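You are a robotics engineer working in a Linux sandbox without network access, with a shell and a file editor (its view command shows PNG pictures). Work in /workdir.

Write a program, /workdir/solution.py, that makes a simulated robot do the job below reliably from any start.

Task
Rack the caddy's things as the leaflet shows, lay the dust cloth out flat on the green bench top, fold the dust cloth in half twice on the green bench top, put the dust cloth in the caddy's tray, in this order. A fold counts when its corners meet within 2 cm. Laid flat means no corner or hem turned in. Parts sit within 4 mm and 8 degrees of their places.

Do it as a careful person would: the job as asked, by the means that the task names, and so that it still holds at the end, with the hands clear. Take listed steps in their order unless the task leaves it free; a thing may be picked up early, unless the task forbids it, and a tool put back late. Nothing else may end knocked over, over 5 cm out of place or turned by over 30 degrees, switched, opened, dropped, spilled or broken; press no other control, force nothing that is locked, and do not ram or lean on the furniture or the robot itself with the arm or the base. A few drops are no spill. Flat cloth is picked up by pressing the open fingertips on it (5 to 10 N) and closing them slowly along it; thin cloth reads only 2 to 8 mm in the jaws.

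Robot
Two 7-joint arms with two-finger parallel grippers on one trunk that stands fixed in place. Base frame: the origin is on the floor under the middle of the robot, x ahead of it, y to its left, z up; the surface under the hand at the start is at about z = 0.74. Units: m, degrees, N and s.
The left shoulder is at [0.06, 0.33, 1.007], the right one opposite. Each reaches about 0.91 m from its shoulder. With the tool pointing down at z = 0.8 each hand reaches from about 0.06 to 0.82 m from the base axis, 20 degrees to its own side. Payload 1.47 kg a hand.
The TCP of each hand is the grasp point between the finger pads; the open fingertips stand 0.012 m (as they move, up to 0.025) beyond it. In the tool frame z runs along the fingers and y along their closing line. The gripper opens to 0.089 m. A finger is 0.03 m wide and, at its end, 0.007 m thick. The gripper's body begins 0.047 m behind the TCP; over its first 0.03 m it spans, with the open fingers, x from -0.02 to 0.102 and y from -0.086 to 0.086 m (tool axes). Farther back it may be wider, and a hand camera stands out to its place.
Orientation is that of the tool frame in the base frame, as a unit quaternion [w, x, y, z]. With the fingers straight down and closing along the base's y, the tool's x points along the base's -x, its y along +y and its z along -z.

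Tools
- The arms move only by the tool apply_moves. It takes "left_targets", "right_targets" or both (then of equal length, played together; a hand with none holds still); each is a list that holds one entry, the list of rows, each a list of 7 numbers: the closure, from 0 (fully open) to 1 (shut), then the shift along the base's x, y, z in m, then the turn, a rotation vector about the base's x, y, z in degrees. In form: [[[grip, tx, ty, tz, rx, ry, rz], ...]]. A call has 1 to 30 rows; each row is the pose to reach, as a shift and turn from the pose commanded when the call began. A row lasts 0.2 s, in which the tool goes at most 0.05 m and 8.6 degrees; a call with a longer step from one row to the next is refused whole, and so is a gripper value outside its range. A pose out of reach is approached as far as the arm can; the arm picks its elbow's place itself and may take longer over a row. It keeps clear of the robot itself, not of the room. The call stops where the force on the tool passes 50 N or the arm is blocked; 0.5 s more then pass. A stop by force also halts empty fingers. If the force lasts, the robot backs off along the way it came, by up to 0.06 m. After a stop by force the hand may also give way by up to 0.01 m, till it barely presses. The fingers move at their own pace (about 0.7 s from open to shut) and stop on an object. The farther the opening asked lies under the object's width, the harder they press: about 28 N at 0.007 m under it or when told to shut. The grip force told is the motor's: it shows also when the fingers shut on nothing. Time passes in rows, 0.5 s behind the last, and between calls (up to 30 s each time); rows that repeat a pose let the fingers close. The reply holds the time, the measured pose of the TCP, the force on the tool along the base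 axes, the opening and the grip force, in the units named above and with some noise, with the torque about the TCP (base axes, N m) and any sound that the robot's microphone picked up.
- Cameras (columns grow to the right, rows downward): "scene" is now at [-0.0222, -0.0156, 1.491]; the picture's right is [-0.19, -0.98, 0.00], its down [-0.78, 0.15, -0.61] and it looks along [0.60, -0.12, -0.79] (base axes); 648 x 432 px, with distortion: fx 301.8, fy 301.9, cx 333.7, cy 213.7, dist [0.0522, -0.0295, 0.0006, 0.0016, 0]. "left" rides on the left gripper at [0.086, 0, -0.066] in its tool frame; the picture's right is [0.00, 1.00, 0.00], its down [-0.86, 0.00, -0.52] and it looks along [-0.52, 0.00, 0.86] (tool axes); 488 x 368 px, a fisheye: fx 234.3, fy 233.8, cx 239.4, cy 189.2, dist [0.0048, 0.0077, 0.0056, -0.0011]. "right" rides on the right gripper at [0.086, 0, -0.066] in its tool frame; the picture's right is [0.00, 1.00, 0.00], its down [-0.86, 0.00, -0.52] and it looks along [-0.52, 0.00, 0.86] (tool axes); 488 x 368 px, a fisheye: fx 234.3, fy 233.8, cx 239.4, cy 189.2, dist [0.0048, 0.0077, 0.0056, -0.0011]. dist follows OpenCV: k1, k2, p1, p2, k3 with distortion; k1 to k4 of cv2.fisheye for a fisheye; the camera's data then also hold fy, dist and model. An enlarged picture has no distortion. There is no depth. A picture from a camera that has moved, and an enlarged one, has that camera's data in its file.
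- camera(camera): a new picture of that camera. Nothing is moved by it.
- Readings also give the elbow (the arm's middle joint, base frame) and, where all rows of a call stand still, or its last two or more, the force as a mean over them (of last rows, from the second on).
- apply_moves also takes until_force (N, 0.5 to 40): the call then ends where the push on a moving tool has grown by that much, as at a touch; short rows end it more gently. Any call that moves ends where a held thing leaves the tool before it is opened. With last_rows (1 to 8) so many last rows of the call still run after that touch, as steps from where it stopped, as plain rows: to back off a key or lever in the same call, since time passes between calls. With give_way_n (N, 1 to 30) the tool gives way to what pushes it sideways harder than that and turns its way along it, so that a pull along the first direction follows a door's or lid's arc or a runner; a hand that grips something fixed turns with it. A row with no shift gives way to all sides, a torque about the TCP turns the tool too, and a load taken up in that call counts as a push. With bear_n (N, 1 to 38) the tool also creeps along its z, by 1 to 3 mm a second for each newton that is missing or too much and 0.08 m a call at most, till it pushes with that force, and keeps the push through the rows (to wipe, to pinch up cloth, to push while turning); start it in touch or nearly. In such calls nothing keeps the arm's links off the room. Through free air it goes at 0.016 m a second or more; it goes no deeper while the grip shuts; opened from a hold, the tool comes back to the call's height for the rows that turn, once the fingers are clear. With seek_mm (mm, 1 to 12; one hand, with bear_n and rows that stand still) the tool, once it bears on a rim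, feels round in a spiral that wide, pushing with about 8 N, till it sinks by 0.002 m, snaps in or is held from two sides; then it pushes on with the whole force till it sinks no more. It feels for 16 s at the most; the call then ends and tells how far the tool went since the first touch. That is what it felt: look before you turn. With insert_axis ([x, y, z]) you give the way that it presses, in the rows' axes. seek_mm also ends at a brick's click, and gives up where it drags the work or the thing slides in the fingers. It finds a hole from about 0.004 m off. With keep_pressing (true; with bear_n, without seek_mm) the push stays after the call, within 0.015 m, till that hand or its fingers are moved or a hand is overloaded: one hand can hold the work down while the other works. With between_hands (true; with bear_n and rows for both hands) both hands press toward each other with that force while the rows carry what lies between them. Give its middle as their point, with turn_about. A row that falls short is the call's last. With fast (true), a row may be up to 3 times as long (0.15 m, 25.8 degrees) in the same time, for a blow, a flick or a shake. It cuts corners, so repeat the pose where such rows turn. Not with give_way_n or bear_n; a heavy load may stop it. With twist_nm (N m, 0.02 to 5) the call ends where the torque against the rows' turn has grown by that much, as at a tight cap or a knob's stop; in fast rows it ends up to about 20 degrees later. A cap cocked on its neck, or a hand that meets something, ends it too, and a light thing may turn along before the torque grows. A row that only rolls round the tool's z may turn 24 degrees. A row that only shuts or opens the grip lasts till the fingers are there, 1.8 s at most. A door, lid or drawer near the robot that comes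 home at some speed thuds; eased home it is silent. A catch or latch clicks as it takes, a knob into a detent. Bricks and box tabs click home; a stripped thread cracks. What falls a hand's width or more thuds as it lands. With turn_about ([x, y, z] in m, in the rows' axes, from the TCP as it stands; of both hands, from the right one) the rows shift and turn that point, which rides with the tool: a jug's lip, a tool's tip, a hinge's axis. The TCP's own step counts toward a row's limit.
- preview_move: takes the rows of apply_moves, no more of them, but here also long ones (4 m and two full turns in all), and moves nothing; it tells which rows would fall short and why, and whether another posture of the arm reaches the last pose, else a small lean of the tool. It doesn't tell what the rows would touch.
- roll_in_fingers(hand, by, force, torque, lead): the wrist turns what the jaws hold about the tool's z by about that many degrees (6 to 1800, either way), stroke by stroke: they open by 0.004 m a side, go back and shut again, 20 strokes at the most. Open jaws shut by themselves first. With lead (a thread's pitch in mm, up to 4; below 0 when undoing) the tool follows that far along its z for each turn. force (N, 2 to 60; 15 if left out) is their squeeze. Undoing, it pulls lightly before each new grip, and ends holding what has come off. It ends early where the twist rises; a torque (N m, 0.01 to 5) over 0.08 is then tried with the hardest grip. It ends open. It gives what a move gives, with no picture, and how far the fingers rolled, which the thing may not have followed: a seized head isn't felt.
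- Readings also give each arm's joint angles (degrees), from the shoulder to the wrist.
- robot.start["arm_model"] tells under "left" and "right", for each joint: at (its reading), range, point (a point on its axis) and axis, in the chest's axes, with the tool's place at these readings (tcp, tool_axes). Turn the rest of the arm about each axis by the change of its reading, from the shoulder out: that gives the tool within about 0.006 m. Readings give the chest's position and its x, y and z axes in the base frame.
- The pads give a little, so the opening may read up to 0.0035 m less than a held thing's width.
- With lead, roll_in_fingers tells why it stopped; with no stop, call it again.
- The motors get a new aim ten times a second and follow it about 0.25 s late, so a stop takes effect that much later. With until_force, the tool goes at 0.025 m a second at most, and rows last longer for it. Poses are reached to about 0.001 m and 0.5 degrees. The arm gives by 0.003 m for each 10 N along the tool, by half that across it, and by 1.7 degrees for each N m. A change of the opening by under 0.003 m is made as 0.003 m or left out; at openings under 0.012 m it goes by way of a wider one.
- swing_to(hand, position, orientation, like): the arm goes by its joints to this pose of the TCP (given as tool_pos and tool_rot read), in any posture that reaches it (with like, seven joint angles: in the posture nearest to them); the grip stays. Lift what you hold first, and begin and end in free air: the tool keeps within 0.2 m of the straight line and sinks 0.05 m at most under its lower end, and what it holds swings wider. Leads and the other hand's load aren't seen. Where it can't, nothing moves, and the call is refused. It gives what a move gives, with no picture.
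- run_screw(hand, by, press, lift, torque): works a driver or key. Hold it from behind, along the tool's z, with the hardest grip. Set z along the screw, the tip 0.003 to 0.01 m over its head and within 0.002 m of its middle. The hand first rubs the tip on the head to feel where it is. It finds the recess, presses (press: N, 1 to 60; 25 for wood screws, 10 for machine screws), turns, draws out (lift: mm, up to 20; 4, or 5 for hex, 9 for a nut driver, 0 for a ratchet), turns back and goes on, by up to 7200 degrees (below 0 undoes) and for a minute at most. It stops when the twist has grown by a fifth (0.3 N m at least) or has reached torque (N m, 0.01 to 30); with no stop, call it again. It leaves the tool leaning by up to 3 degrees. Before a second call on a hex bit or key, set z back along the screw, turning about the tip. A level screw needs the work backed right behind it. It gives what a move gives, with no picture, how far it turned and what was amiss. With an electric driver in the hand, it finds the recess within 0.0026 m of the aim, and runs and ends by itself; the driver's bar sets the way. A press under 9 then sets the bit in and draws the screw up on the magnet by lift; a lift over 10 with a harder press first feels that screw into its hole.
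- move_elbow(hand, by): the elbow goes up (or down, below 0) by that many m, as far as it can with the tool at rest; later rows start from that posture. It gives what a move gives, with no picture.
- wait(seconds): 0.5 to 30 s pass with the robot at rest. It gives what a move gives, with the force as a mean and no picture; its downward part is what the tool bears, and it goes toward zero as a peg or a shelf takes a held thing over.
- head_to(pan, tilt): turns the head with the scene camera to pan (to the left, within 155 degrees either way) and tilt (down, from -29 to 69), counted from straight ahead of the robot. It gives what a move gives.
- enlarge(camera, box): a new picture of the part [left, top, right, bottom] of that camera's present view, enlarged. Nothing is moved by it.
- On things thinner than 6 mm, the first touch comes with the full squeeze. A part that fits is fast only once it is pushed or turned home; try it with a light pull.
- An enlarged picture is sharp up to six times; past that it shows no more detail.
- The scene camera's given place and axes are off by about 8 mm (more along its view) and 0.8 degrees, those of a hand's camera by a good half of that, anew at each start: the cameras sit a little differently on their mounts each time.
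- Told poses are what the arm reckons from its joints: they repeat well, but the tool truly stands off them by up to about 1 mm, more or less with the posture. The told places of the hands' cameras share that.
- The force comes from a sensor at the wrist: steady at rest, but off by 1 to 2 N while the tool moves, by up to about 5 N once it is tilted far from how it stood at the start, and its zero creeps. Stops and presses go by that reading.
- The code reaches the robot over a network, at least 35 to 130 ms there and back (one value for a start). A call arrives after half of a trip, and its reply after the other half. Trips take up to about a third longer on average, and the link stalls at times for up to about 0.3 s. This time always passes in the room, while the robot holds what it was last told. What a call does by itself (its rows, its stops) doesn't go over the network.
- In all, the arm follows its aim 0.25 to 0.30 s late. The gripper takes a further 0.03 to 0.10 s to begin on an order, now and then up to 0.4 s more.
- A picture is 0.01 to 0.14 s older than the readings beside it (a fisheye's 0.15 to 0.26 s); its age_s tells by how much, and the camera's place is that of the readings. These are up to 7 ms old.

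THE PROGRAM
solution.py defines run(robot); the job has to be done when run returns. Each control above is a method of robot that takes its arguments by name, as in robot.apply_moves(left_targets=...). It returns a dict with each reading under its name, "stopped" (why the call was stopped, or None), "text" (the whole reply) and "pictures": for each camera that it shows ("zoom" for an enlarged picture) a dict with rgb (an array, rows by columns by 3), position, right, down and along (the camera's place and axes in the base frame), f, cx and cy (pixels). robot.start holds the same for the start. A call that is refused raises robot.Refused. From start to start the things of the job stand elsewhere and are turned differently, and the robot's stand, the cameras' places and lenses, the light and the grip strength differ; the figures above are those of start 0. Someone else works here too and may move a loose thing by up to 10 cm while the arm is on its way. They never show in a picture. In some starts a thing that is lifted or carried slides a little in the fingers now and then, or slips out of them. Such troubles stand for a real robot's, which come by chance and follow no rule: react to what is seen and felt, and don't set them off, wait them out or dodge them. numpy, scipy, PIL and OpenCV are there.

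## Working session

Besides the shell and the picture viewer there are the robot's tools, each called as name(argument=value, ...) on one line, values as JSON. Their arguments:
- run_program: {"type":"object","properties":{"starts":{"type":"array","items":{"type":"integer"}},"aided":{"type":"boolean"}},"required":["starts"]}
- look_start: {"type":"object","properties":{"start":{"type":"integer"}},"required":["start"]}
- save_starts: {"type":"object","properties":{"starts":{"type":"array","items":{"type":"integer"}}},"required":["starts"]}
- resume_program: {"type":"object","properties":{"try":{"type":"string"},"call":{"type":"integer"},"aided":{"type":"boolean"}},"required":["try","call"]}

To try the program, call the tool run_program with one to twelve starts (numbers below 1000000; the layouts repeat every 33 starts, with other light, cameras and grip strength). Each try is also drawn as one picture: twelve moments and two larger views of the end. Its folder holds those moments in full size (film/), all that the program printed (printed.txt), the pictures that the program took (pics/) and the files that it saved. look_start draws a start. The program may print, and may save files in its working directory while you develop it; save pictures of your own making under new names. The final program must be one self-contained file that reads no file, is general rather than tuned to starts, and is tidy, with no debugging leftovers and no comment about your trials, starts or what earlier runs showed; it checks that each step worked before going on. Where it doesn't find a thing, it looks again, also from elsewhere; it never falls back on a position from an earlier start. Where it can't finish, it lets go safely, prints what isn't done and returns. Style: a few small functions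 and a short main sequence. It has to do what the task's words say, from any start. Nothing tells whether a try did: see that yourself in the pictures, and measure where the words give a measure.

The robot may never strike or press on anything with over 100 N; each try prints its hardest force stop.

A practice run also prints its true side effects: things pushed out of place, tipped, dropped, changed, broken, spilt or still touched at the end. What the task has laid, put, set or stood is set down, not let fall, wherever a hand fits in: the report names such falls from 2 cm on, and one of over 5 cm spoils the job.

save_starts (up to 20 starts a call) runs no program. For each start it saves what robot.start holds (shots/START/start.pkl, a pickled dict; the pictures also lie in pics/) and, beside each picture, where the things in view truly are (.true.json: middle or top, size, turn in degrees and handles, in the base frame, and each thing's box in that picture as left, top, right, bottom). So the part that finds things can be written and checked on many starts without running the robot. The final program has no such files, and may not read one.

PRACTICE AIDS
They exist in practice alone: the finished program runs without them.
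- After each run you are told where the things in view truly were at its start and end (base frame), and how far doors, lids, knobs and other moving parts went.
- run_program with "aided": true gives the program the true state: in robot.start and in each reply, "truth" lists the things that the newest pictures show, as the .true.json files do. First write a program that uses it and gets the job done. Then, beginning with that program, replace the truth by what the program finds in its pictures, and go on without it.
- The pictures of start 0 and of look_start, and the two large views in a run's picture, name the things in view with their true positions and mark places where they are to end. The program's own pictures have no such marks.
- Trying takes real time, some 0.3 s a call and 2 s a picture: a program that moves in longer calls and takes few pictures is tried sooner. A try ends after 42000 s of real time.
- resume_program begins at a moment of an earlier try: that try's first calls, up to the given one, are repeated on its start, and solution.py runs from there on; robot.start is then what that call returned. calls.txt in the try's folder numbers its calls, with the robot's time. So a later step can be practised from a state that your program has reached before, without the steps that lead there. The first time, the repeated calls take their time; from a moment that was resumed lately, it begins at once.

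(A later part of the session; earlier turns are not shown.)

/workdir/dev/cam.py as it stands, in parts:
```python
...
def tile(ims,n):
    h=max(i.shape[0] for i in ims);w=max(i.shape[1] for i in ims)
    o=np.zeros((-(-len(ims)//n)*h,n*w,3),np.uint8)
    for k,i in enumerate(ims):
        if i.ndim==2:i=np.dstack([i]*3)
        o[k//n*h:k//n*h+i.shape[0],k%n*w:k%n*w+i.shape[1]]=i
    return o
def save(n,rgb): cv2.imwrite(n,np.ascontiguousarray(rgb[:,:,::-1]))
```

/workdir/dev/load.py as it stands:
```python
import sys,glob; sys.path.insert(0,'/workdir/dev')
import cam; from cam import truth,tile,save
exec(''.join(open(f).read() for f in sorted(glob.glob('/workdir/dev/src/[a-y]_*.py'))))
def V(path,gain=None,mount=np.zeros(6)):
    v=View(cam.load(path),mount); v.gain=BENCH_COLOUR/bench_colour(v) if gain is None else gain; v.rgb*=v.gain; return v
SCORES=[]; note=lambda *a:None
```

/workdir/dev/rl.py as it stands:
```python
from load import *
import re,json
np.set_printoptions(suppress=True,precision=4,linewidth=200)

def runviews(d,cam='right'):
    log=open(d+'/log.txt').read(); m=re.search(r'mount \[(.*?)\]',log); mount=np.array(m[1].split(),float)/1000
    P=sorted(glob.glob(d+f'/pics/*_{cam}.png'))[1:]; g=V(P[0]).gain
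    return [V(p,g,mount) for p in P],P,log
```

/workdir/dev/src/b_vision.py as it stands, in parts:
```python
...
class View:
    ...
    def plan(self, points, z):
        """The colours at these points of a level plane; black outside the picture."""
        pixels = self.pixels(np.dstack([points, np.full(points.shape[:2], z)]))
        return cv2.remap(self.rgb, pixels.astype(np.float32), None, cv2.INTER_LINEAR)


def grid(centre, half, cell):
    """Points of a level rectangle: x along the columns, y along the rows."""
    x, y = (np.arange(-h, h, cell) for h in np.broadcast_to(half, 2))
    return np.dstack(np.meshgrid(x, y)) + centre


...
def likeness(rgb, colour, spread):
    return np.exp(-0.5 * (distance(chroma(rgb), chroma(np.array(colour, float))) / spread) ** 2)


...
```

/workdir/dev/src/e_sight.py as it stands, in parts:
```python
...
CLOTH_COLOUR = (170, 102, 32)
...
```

View /tmp/a.png

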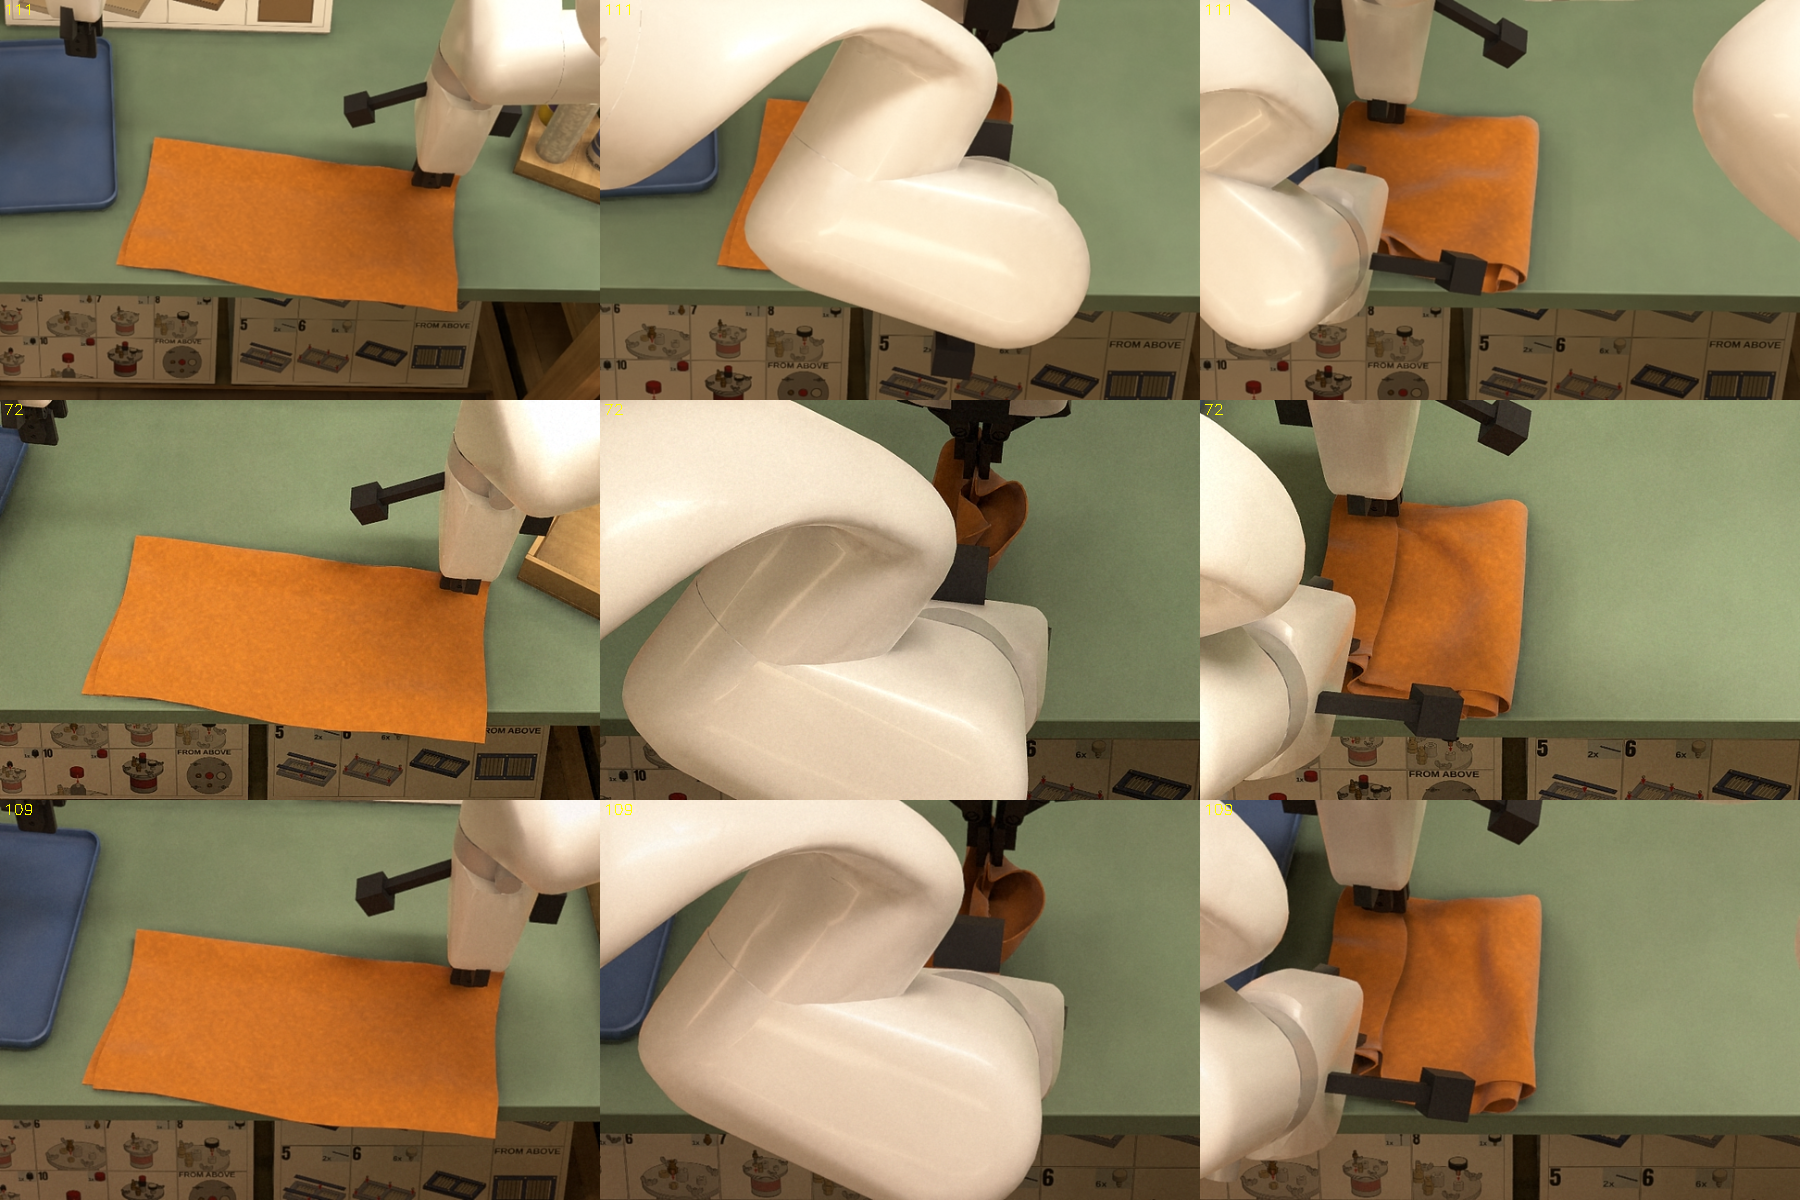

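```bash
cd /workdir/dev; grep -n "arch = \|arch\b" f_cloth_023.py | head -4 | cut -c1-330; grep -n "swing\|enlarge" ../runs/028_start21/calls.txt | tail -7; cat > l.py <<'E'
from rl import *
ims=[]
for s in (25,46,51,17):
    d=f'/workdir/runs/028_start{s}'
    S=sorted(glob.glob(d+'/pics/*_scene.png')); g=V(S[1]).gain
    v=V(S[3],g); P=grid((0.62,0.15),(.35,.45),.002); p=v.plan(P,.76); m=likeness(p,CLOTH_COLOUR,.42)>.5
    p=p.clip(0,255).astype(np.uint8); p[m]=(255,0,255); ims.append(p.swapaxes(0,1)[::-1,::-1])
save('/tmp/a.png',tile(ims,4))
E
./py l.py
```

```text
246:    arch = ARCH
247:    for part in (arch[:4], arch[4:]):
250:        rig.log('arch', SIDE)
192:192 346.5 s swing_to
193:193 349.1 s swing_to
196:196 353.4 s enlarge
210:210 384.5 s enlarge
211:211 389.0 s swing_to
226:226 421.2 s swing_to
227:227 425.2 s swing_to
```

View /tmp/a.png

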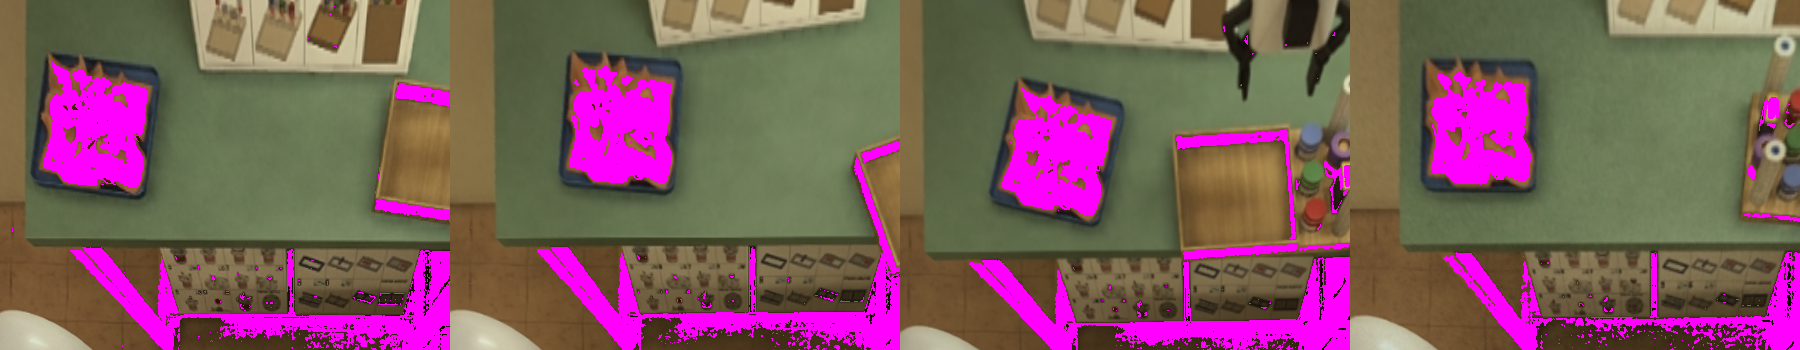

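```bash
cd /workdir; wc -l dev/src/*; cat dev/src/a_base.py dev/src/b_vision.py
```

```text
  213 dev/src/a_base.py
  138 dev/src/b_vision.py
  172 dev/src/c_caddy.py
  175 dev/src/d_rack.py
   68 dev/src/e_sight.py
  333 dev/src/f_cloth.py
   66 dev/src/g_job.py
 1165 total
"""Racks the paint caddy's things, then spreads, folds and stows the dust cloth.

Lengths are in metres and angles in degrees, in the base frame unless said otherwise.
"""
import re
from contextlib import suppress
from dataclasses import dataclass
from typing import NamedTuple

import cv2
import numpy as np
from scipy.ndimage import map_coordinates
from scipy.spatial.transform import Rotation

BENCH_Z = 0.74
OPEN = 0.089
TIP = 0.0245  # from the TCP to the ends of the shut fingers
CAMERA_OFFSET = 0.086  # from the fingers to the hand's camera
SIDE = {"left": 1, "right": -1}
SHOULDER = {"left": np.array([0.06, 0.33, 1.007]), "right": np.array([0.06, -0.33, 1.007])}


class Failed(Exception):
    """A step did not work."""


# ------------------------------------------------------------------ geometry

def unit(angle):
    return np.array([np.cos(np.radians(angle)), np.sin(np.radians(angle))])


def heading(vector):
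    return np.degrees(np.arctan2(vector[1], vector[0]))


def wrap(angle, about=0.0, period=360.0):
    return (angle - about + period / 2) % period - period / 2 + about


def distance(a, b):
    return np.linalg.norm(np.subtract(a, b), axis=-1)


def turned(points, angle):
    return np.asarray(points) @ np.array([unit(angle), unit(angle + 90)])


def placed(points, frame):
    """Points given in a frame (x, y, yaw), in the base frame."""
    return turned(points, frame[2]) + frame[:2]


class Pose(NamedTuple):
    """A hand: its fingertips, the side its camera is on, the way its fingers lean, its opening."""
    x: float
    y: float
    z: float
    yaw: float
    lean_x: float = 0.0
    lean_y: float = 0.0
    width: float = OPEN

    @property
    def xy(self):
        return np.array(self[:2])

    @property
    def rotation(self):
        lean = Rotation.from_rotvec([self.lean_y, -self.lean_x, 0], degrees=True)
        return lean * Rotation.from_euler("xz", [180, self.yaw], degrees=True)

    @property
    def tcp(self):
        return self[:3] - self.rotation.apply([0, 0, TIP])

    def but(self, **changes):
        return self._replace(**changes)

    def moved(self, xy=(0, 0), up=0.0):
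        return self.but(x=self.x + xy[0], y=self.y + xy[1], z=self.z + up)

    def leaning(self, lean):
        return self.but(lean_x=self.lean_x + lean[0], lean_y=self.lean_y + lean[1])


def bearing(hand, xy):
    return heading(xy - SHOULDER[hand][:2])


def reaches(hand, pose):
    """Whether the arm can stretch or fold to this pose without winding up its wrist."""
    axis = pose.rotation.apply([0, 0, 1])
    wrist = pose.tcp - 0.247 * axis - SHOULDER[hand]
    stretch = np.hypot(wrist @ axis, np.linalg.norm(np.cross(wrist, axis)) - 0.076)
    return 0.18 < stretch < 0.635 and abs(wrap(pose.yaw - bearing(hand, pose.xy))) < 168


def in_reach(hand, pose, way=None, headroom=0.0):
    """The pose, leaning outward or inward (or along way) no more than reaching it takes."""
    way = unit(bearing(hand, pose.xy)) if way is None else way
    leans = (pose.leaning(angle * way) for angle in sorted(range(-30, 60, 2), key=abs))
    return next((p for p in leans if reaches(hand, p.moved(up=headroom))), pose.leaning(45 * way))


# -------------------------------------------------------------------- robot

class Rig:
    """The robot, moved by absolute poses, with what is known about its cameras."""

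    def __init__(self, robot):
        self.robot = robot
        self.readings = dict(robot.start)
        self.widths = dict.fromkeys(SIDE, OPEN)
        self.mounts = {camera: np.zeros(6) for camera in ("scene", *SIDE)}
        self.gains = {}

    def call(self, tool, **arguments):
        try:
            reply = getattr(self.robot, tool)(**arguments)
        except self.robot.Refused as refusal:
            raise Failed(f"{tool} was refused: {refusal}") from None
        self.readings.update(reply)
        return reply

    def pose(self, hand):
        rotation = Rotation.from_quat(np.roll(self.readings[hand + "_tool_rot"], -1))
        fingers = rotation.apply([0, 0, 1])
        tip = self.readings[hand + "_tool_pos"] + TIP * fingers
        lean = unit(heading(fingers)) * np.degrees(np.arctan2(np.hypot(*fingers[:2]), -fingers[2]))
        upright = Rotation.from_rotvec([-lean[1], lean[0], 0], degrees=True) * rotation
        yaw = wrap(heading(upright.apply([1, 0, 0])), bearing(hand, tip[:2]))
        return Pose(*tip, yaw, *lean, self.widths[hand])

    def gap(self, hand):
        return self.readings[hand + "_gripper_width"]

    def presses(self, hand):
        return self.readings[hand + "_grip_force"] > 1.5

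    def holds(self, hand, width):
        """Whether the jaws press on something about this wide."""
        return self.presses(hand) and 0.6 * width < self.gap(hand) < width + 0.003

    def empty(self, hand):
        """Whether the fingers have shut on nothing."""
        return self.gap(hand) < 0.0006

    def move(self, paths, step=0.044, turn=8.0, rest=0, roll=False, resumes=12, **options):
        """Leads each hand through its pose or list of poses. Tells whether until_force ended it.

        A hand never turns its camera toward its own shoulder, unless roll asks for the shortest turns.
        """
        keys = np.stack([np.vstack([self.pose(hand), path]) for hand, path in paths.items()], axis=1)
        for k, hand in enumerate(paths):
            yaws = [wrap(key[3], bearing(hand, key[:2])) for key in keys[:, k]]
            keys[:, k, 3] = np.unwrap(yaws, period=360) if roll else yaws
        rows = []
        for a, b in zip(keys, keys[1:]):
            count = max(1, distance(a[:, :3], b[:, :3]).max() / step, distance(a[:, 3:6], b[:, 3:6]).max() / turn)
            rows += list(np.linspace(a, b, int(np.ceil(count)) + 1)[1:])
        rows += [keys[-1]] * rest
        origin = keys[0]
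        while rows:
            count = next((n for n, row in enumerate(rows) if n == 30 or abs(row - origin)[:, 3].max() > 160), len(rows))
            stop = self._play(list(paths), origin, rows[:count], options) or ""
            if "left the tool" in stop and resumes:  # callers check their grip once the move is over
                left = np.array(rows[int(re.search(r"row (\d+)", stop)[1]) - 1:])
                return self.move(dict(zip(paths, left.swapaxes(0, 1))), step, turn, 0, roll, resumes - 1, **options)
            if "as much as was asked" in stop:
                return True
            if stop:
                raise Failed(stop)
            origin, rows = rows[count - 1], rows[count:]
        return False

    def _play(self, hands, origin, rows, options):
        targets = {}
        for k, hand in enumerate(hands):
            start, poses = Pose(*origin[k]), [Pose(*row[k]) for row in rows]
            targets[hand + "_targets"] = [np.array([
                [np.clip(1 - p.width / OPEN, 0, 1), *(p.tcp - start.tcp),
                 *(p.rotation * start.rotation.inv()).as_rotvec(degrees=True)] for p in poses]).tolist()]
            self.widths[hand] = poses[-1].width
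        return self.call("apply_moves", **targets, **options)["stopped"]

    def grip(self, hand, width):
        self.move({hand: self.pose(hand).but(width=width)})

    def let_go(self, hand, width, height):
        self.grip(hand, width)
        pose = self.pose(hand)
        self.move({hand: [pose.moved(up=0.03), in_reach(hand, pose.but(z=max(height, pose.z + 0.04)))]})

    def swing(self, hand, pose, like=None):
        way = bearing(hand, pose.xy)
        like = like or [-SIDE[hand] * way, 10, 0, 100, 0, 70, SIDE[hand] * wrap(pose.yaw - way)]
        self.call("swing_to", hand=hand, position=pose.tcp.tolist(), like=[float(a) for a in like],
                  orientation=np.roll(pose.rotation.as_quat(), 1).tolist())

    def park(self, hand):
        self.swing(hand, Pose(0.22, 0.68 * SIDE[hand], 1.06, 65 * SIDE[hand]))

    def view(self, camera, box=None):
        if box is None:
            picture = self.call("camera", camera=camera)["pictures"][camera]
        else:
            picture = self.call("enlarge", camera=camera, box=box)["pictures"]["zoom"]
        view = View(picture, self.mounts[camera])
        if camera not in self.gains:
            self.gains[camera] = BENCH_COLOUR / bench_colour(view)
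        view.rgb *= self.gains[camera]
        return view


# ------------------------------------------------------------------- vision

BENCH_COLOUR = np.array([105, 120, 85], np.float32)  # all pictures are balanced to this


class View:
    """A picture and its camera. mount is the camera's shift and turn from its told place."""

    def __init__(self, picture, mount):
        self.picture, self.mount = picture, mount
        self.rgb = picture["rgb"].astype(np.float32) + 1
        self.axes = np.array([picture["right"], picture["down"], picture["along"]])
        self.position = np.array(picture["position"])

    def pixels(self, points, mount=None):
        mount = self.mount if mount is None else mount
        local = ((points - self.position) @ self.axes.T - mount[:3]) @ Rotation.from_rotvec(mount[3:]).as_matrix()
        flat = local[..., :2] / np.maximum(local[..., 2:], 1e-3)
        radius = np.linalg.norm(flat, axis=-1, keepdims=True) + 1e-9
        model, k = self.picture.get("model"), self.picture.get("dist")
        if model == "fisheye":
            angle = np.arctan(radius)
            flat = flat * angle / radius * np.polyval([*k[::-1], 1], angle ** 2)
        elif model == "radial":
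            square, skew = np.minimum(radius ** 2, 2.5), np.array([k[3], k[2]])
            flat = flat * (np.polyval([k[4], k[1], k[0], 1], square) + 2 * (flat @ skew)[..., None]) + square * skew
        focus = [self.picture["f"], self.picture.get("fy", self.picture["f"])]
        return flat * focus + [self.picture["cx"], self.picture["cy"]]

    def plan(self, points, z):
        """The colours at these points of a level plane; black outside the picture."""
        pixels = self.pixels(np.dstack([points, np.full(points.shape[:2], z)]))
        return cv2.remap(self.rgb, pixels.astype(np.float32), None, cv2.INTER_LINEAR)


def grid(centre, half, cell):
    """Points of a level rectangle: x along the columns, y along the rows."""
    x, y = (np.arange(-h, h, cell) for h in np.broadcast_to(half, 2))
    return np.dstack(np.meshgrid(x, y)) + centre


def chroma(rgb):
    rgb = np.log(np.maximum(rgb, 1.0))
    return rgb[..., ::2] - rgb[..., 1:2]


def likeness(rgb, colour, spread):
    return np.exp(-0.5 * (distance(chroma(rgb), chroma(np.array(colour, float))) / spread) ** 2)


def bench_colour(view):
    """The commonest of the greener colours on the plane of the bench."""
    rgb = view.plan(grid((0.7, 0), (0.3, 0.55), 0.008), BENCH_Z).reshape(-1, 3)
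    rgb = rgb[rgb.min(axis=1) > 20]
    greenness = -chroma(rgb).max(axis=1)
    return np.median(rgb[greenness > np.percentile(greenness, 98) - 0.09], axis=0)


def side_edges(corners, z, count):
    """Edge samples (x, y, z, inward x, inward y) along a face that lies left of these corners."""
    samples = []
    for a, b in zip(corners, corners[1:]):
        inward = unit(heading(np.subtract(b, a)) + 90)
        samples += [(*point, z, *inward) for point in np.linspace(a, b, count + 2)[1:-1]]
    return np.array(samples)


def box_edges(centre, half, z, count, hole=False):
    corners = centre + np.multiply(half, [(-1, -1), (1, -1), (1, 1), (-1, 1), (-1, -1)])
    return side_edges(corners[::-1] if hole else corners, z, count)


def round_edges(centre, radius, z, count, hole=False):
    outward = unit(np.arange(count) * 360 / count).T
    return np.c_[centre + radius * outward, np.full(count, z), outward if hole else -outward]


def edges_at(edges, frame):
    return np.c_[placed(edges[:, :2], frame), edges[:, 2], turned(edges[:, 3:], frame[2])]


def match_edges(shade, points, edges, yaws):
    """For each point of a plan: how well a bright face with these edges fits there, and at what yaw."""
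    cell = points[0, 1, 0] - points[0, 0, 0]
    slope = np.dstack(np.gradient(cv2.GaussianBlur(shade.astype(np.float32), (0, 0), 1.0))[::-1])
    slope /= np.linalg.norm(slope, axis=2, keepdims=True) + 4
    half = int(distance(edges[:, :2], 0).max() / cell) + 2
    scores = []
    for yaw in yaws:
        samples = edges_at(edges, (0, 0, yaw))
        kernel = np.zeros((2 * half + 1, 2 * half + 1, 2), np.float32)
        np.add.at(kernel, tuple(np.round(samples[:, 1::-1].T / cell).astype(int) + half), samples[:, 3:])
        scores.append(sum(cv2.filter2D(slope[..., i], -1, kernel[..., i], borderType=cv2.BORDER_CONSTANT)
                          for i in range(2)) / len(edges))
    return np.max(scores, axis=0), np.array(yaws)[np.argmax(scores, axis=0)]


def trace_edges(view, shade, edges, mount, span):
    """Seeks the edges within span pixels: which are found, where, their normals, how many are in view."""
    points, inward = edges[:, :3], np.c_[edges[:, 3:], np.zeros(len(edges))]
    pixels = view.pixels(points, mount)
    along = view.pixels(points + 1e-3 * np.cross(inward, [0, 0, 1]), mount) - pixels
    along /= np.linalg.norm(along, axis=1, keepdims=True) + 1e-9
    across = along[:, ::-1] * [1, -1]
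    offsets = np.arange(-span, span + 0.1, 0.5)
    lines = [pixels[:, None] + offsets[:, None] * across[:, None] + s * along[:, None] for s in (-1.5, 0, 1.5)]
    values = map_coordinates(shade, np.array(lines).T[::-1], order=1, cval=-1e4).mean(axis=2).T
    slope = np.gradient(values, 0.5, axis=1)
    peak = slope.argmax(axis=1).clip(1, len(offsets) - 2)
    before, top, after = (slope[np.arange(len(peak)), peak + d] for d in (-1, 0, 1))
    side_hidden = ((view.position - points) * inward).sum(axis=1) > -0.015
    in_view = side_hidden & (values.min(axis=1) > -300)
    found = in_view & (top > 4) & (top >= before) & (top >= after)
    offset = offsets[peak] + 0.25 * (before - after) / np.minimum(before - 2 * top + after, -1e-6)
    return found, (pixels + offset[:, None] * across)[found], across[found], in_view.sum()


def fit_edges(views, shading, edges, frame, spans, mount_play=1e-6):
    """Fits a frame (x, y, yaw) and the camera's mount to the edges; adds the share of them that fit."""
    shades = [cv2.GaussianBlur(shading(view.rgb).astype(np.float32), (0, 0), 0.7) for view in views]
    guess = state = np.r_[frame, views[0].mount]
    play = np.r_[0.02, 0.02, 10, np.repeat([mount_play, 2 * mount_play], 3)]
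    for span in spans:
        traces = [trace_edges(view, shade, edges_at(edges, state), state[3:], span) for view, shade in zip(views, shades)]

        def misses(trial):
            points = edges_at(edges, trial)[:, :3]
            return np.concatenate([((view.pixels(points[found], trial[3:]) - pixels) * normals).sum(axis=1)
                                   for view, (found, pixels, normals, _) in zip(views, traces)])

        slopes = np.array([(misses(state + change) - misses(state)) / 0.01 for change in 0.01 * np.diag(play)]).T
        for tolerance in (span / 2, span / 4, span / 8, span / 8):
            miss = misses(state)
            weighted = slopes.T / (1 + (miss / tolerance) ** 2)
            state = state - play * np.linalg.solve(weighted @ slopes + np.eye(9), weighted @ miss + (state - guess) / play)
    return state[:3], state[3:], np.sum(abs(misses(state)) < 0.8) / max(sum(t[3] for t in traces), len(edges) / 3)
```

```bash
cd /workdir; cat dev/src/e_sight.py dev/src/g_job.py
```

```text
# --------------------------------------------------------- seeing the cloth

CLOTH = 0.34  # its side
CLOTH_COLOUR = (170, 102, 32)
AWAY, LEFT = np.eye(2)
NEAR, FAR = -1, 1


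class Outline:
    """The cloth's outline on the plane z: its area, its corners and the rectangle of its sides.

    Wood in the shade is nearly as orange, so the window (centre, half, yaw) should leave the caddy out.
    """

    def __init__(self, view, centre, half, z, yaw=0.0):
        points = placed(grid(0, half, 0.001), np.r_[centre, yaw])
        mask = likeness(cv2.GaussianBlur(view.plan(points, z), (0, 0), 1.0), CLOTH_COLOUR, 0.42) > 0.5
        mask = cv2.morphologyEx(mask.astype(np.uint8), cv2.MORPH_OPEN, np.ones((5, 5)))
        mask = cv2.morphologyEx(mask, cv2.MORPH_CLOSE, np.ones((15, 15)))
        contour = max(cv2.findContours(mask, cv2.RETR_EXTERNAL, cv2.CHAIN_APPROX_NONE)[0], key=cv2.contourArea, default=None)
        self.area = 0 if contour is None else cv2.contourArea(contour) * 1e-6
        if self.area < 0.1 * CLOTH ** 2:
            raise Failed("the cloth was not found")
        self.rim = points[contour[:, 0, 1], contour[:, 0, 0]]
        middle, _, angle = cv2.minAreaRect(np.float32(1000 * self.rim))
        box = np.r_[np.array(middle) / 1000, wrap(angle, 0, 90)]
        local = turned(self.rim - box[:2], -box[2])
        central = abs(local) < 0.7 * local.max(axis=0)
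        sides = np.array([[np.median(local[central[:, 1 - k] & (sign * local[:, k] > 0), k]) for k in (0, 1)] for sign in (-1, 1)])
        self.centre, self.yaw, self.size = placed(sides.mean(axis=0), box), box[2], sides[1] - sides[0]

    def point(self, away, left):
        return placed((away, left), np.r_[self.centre, self.yaw])

    def corner(self, end, side):
        return self.rim[np.argmax(self.rim @ turned((end, 1.3 * side), self.yaw))]

    def near_side(self, y):
        return np.median([self.rim[abs(self.rim[:, 1] - y - step) < 0.002, 0].min() for step in (-0.01, 0, 0.01)])

    def dent(self):
        """How far the worst corner or hem falls short of the spread cloth's."""
        local = abs(turned(self.rim - self.centre, -self.yaw))
        corners = [distance(self.rim, self.point(end * CLOTH / 2, side * CLOTH / 2)).min() for end in (-1, 1) for side in (-1, 1)]
        return max(CLOTH / 2 - local.max(axis=1).min(), *corners, *(CLOTH - self.size))


def bench_edge(view, y):
    """Where the bench's green top begins."""
    points = grid((0.45, y), (0.27, 0.2), 0.001)
    rgb = view.plan(points, BENCH_Z)
    green = np.percentile(rgb @ [-1, 2, -1] / (rgb.sum(axis=2) + 1), 60, axis=0) > 0.09
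    first = np.flatnonzero(np.convolve(green, np.ones(20), "valid") == 20)
    if not first.size:
        raise Failed("the bench was not found")
    return points[0, first[0], 0] + 0.006


def nearest_obstacle(view, zone):
    """The nearest point where the bare bench ends behind the zone."""
    points = grid((zone.edge + 0.35, zone.y), (0.1, CLOTH / 2 + 0.015), 0.002)
    covered = likeness(cv2.GaussianBlur(view.plan(points, BENCH_Z), (0, 0), 1.0), BENCH_COLOUR, 0.19) < 0.5
    covered = cv2.erode(covered.astype(np.uint8), np.ones((13, 3), np.uint8), anchor=(0, 6))
    covered[:, -1] = 1
    row = covered.argmax(axis=1).argmin()
    return points[row, covered[row].argmax()]


# ------------------------------------------------------------------ the job

def clear_zone(rig, survey):
    """Makes room for the spread cloth between its heap and the caddy; gives that zone and the new survey."""
    caddy_limit = placed(CADDY_CORNERS, survey.frame)[:, 1].max() + CLOTH / 2 + 0.05
    y = min(find_heap(rig).rim[:, 1].min() - CLOTH / 2 - 0.045, np.clip(caddy_limit, -0.05, 0))
    rough_edge = bench_edge(rig.view("scene"), 0)
    survey = slide_caddy(rig, survey, survey.frame[:2] - max(caddy_limit - y, 0) * LEFT)
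    zone = Zone(bench_edge(look_down(rig, np.array([rough_edge + 0.15, y])), y), y)
    push_back_leaflet(rig, zone)
    return zone, survey


def fold_twice(rig, zone, outline):
    """Folds the spread cloth; gives the outline of the packet."""
    fold_again(rig, zone, fold_once(rig, zone, outline))
    withdraw(rig)
    return see_packet(rig, zone)


def stow_packet(rig, zone, survey):
    """Lays the folded cloth in the caddy's tray; gives the survey made before."""
    survey = survey_caddy(rig, survey.frame, survey.racked)
    lift_packet(rig, zone, draw_to_edge(rig, zone))
    lay_packet(rig, survey.frame)
    tray = survey.frame[:2]
    laid = Outline(look_down(rig, tray, bearing("right", tray)), tray, 0.105, TRAY_Z + 0.005, survey.frame[2])
    if laid.area < 0.15 * CLOTH ** 2:
        raise Failed("the cloth does not lie in the tray")
    return survey


def do_job(rig):
    """Does the steps one after another, pausing after each."""
    rig.park("left")
    rig.call("head_to", pan=0, tilt=50)
    survey = survey_caddy(rig, calibrate(rig, find_caddy(rig)))
    home = survey.frame[:2]
    survey = rack_things(rig, survey)
    yield
    zone, survey = clear_zone(rig, survey)
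    outline = spread_cloth(rig, zone)
    yield
    fold_twice(rig, zone, outline)
    yield
    survey = stow_packet(rig, zone, survey)
    yield
    slide_caddy(rig, survey, home)
    yield


def run(robot):
    rig = Rig(robot)
    to_do = ["rack the things", "lay the cloth flat", "fold it twice", "put it in the tray", "slide the caddy back"]
    try:
        for _ in do_job(rig):
            to_do.pop(0)
    except Exception as failure:
        print(f"Stopped, because {failure}. Not done: {', '.join(to_do)}.")
        with suppress(Failed):
            set_down(rig)
    for hand in SIDE:
        with suppress(Failed):
            rig.park(hand)
```

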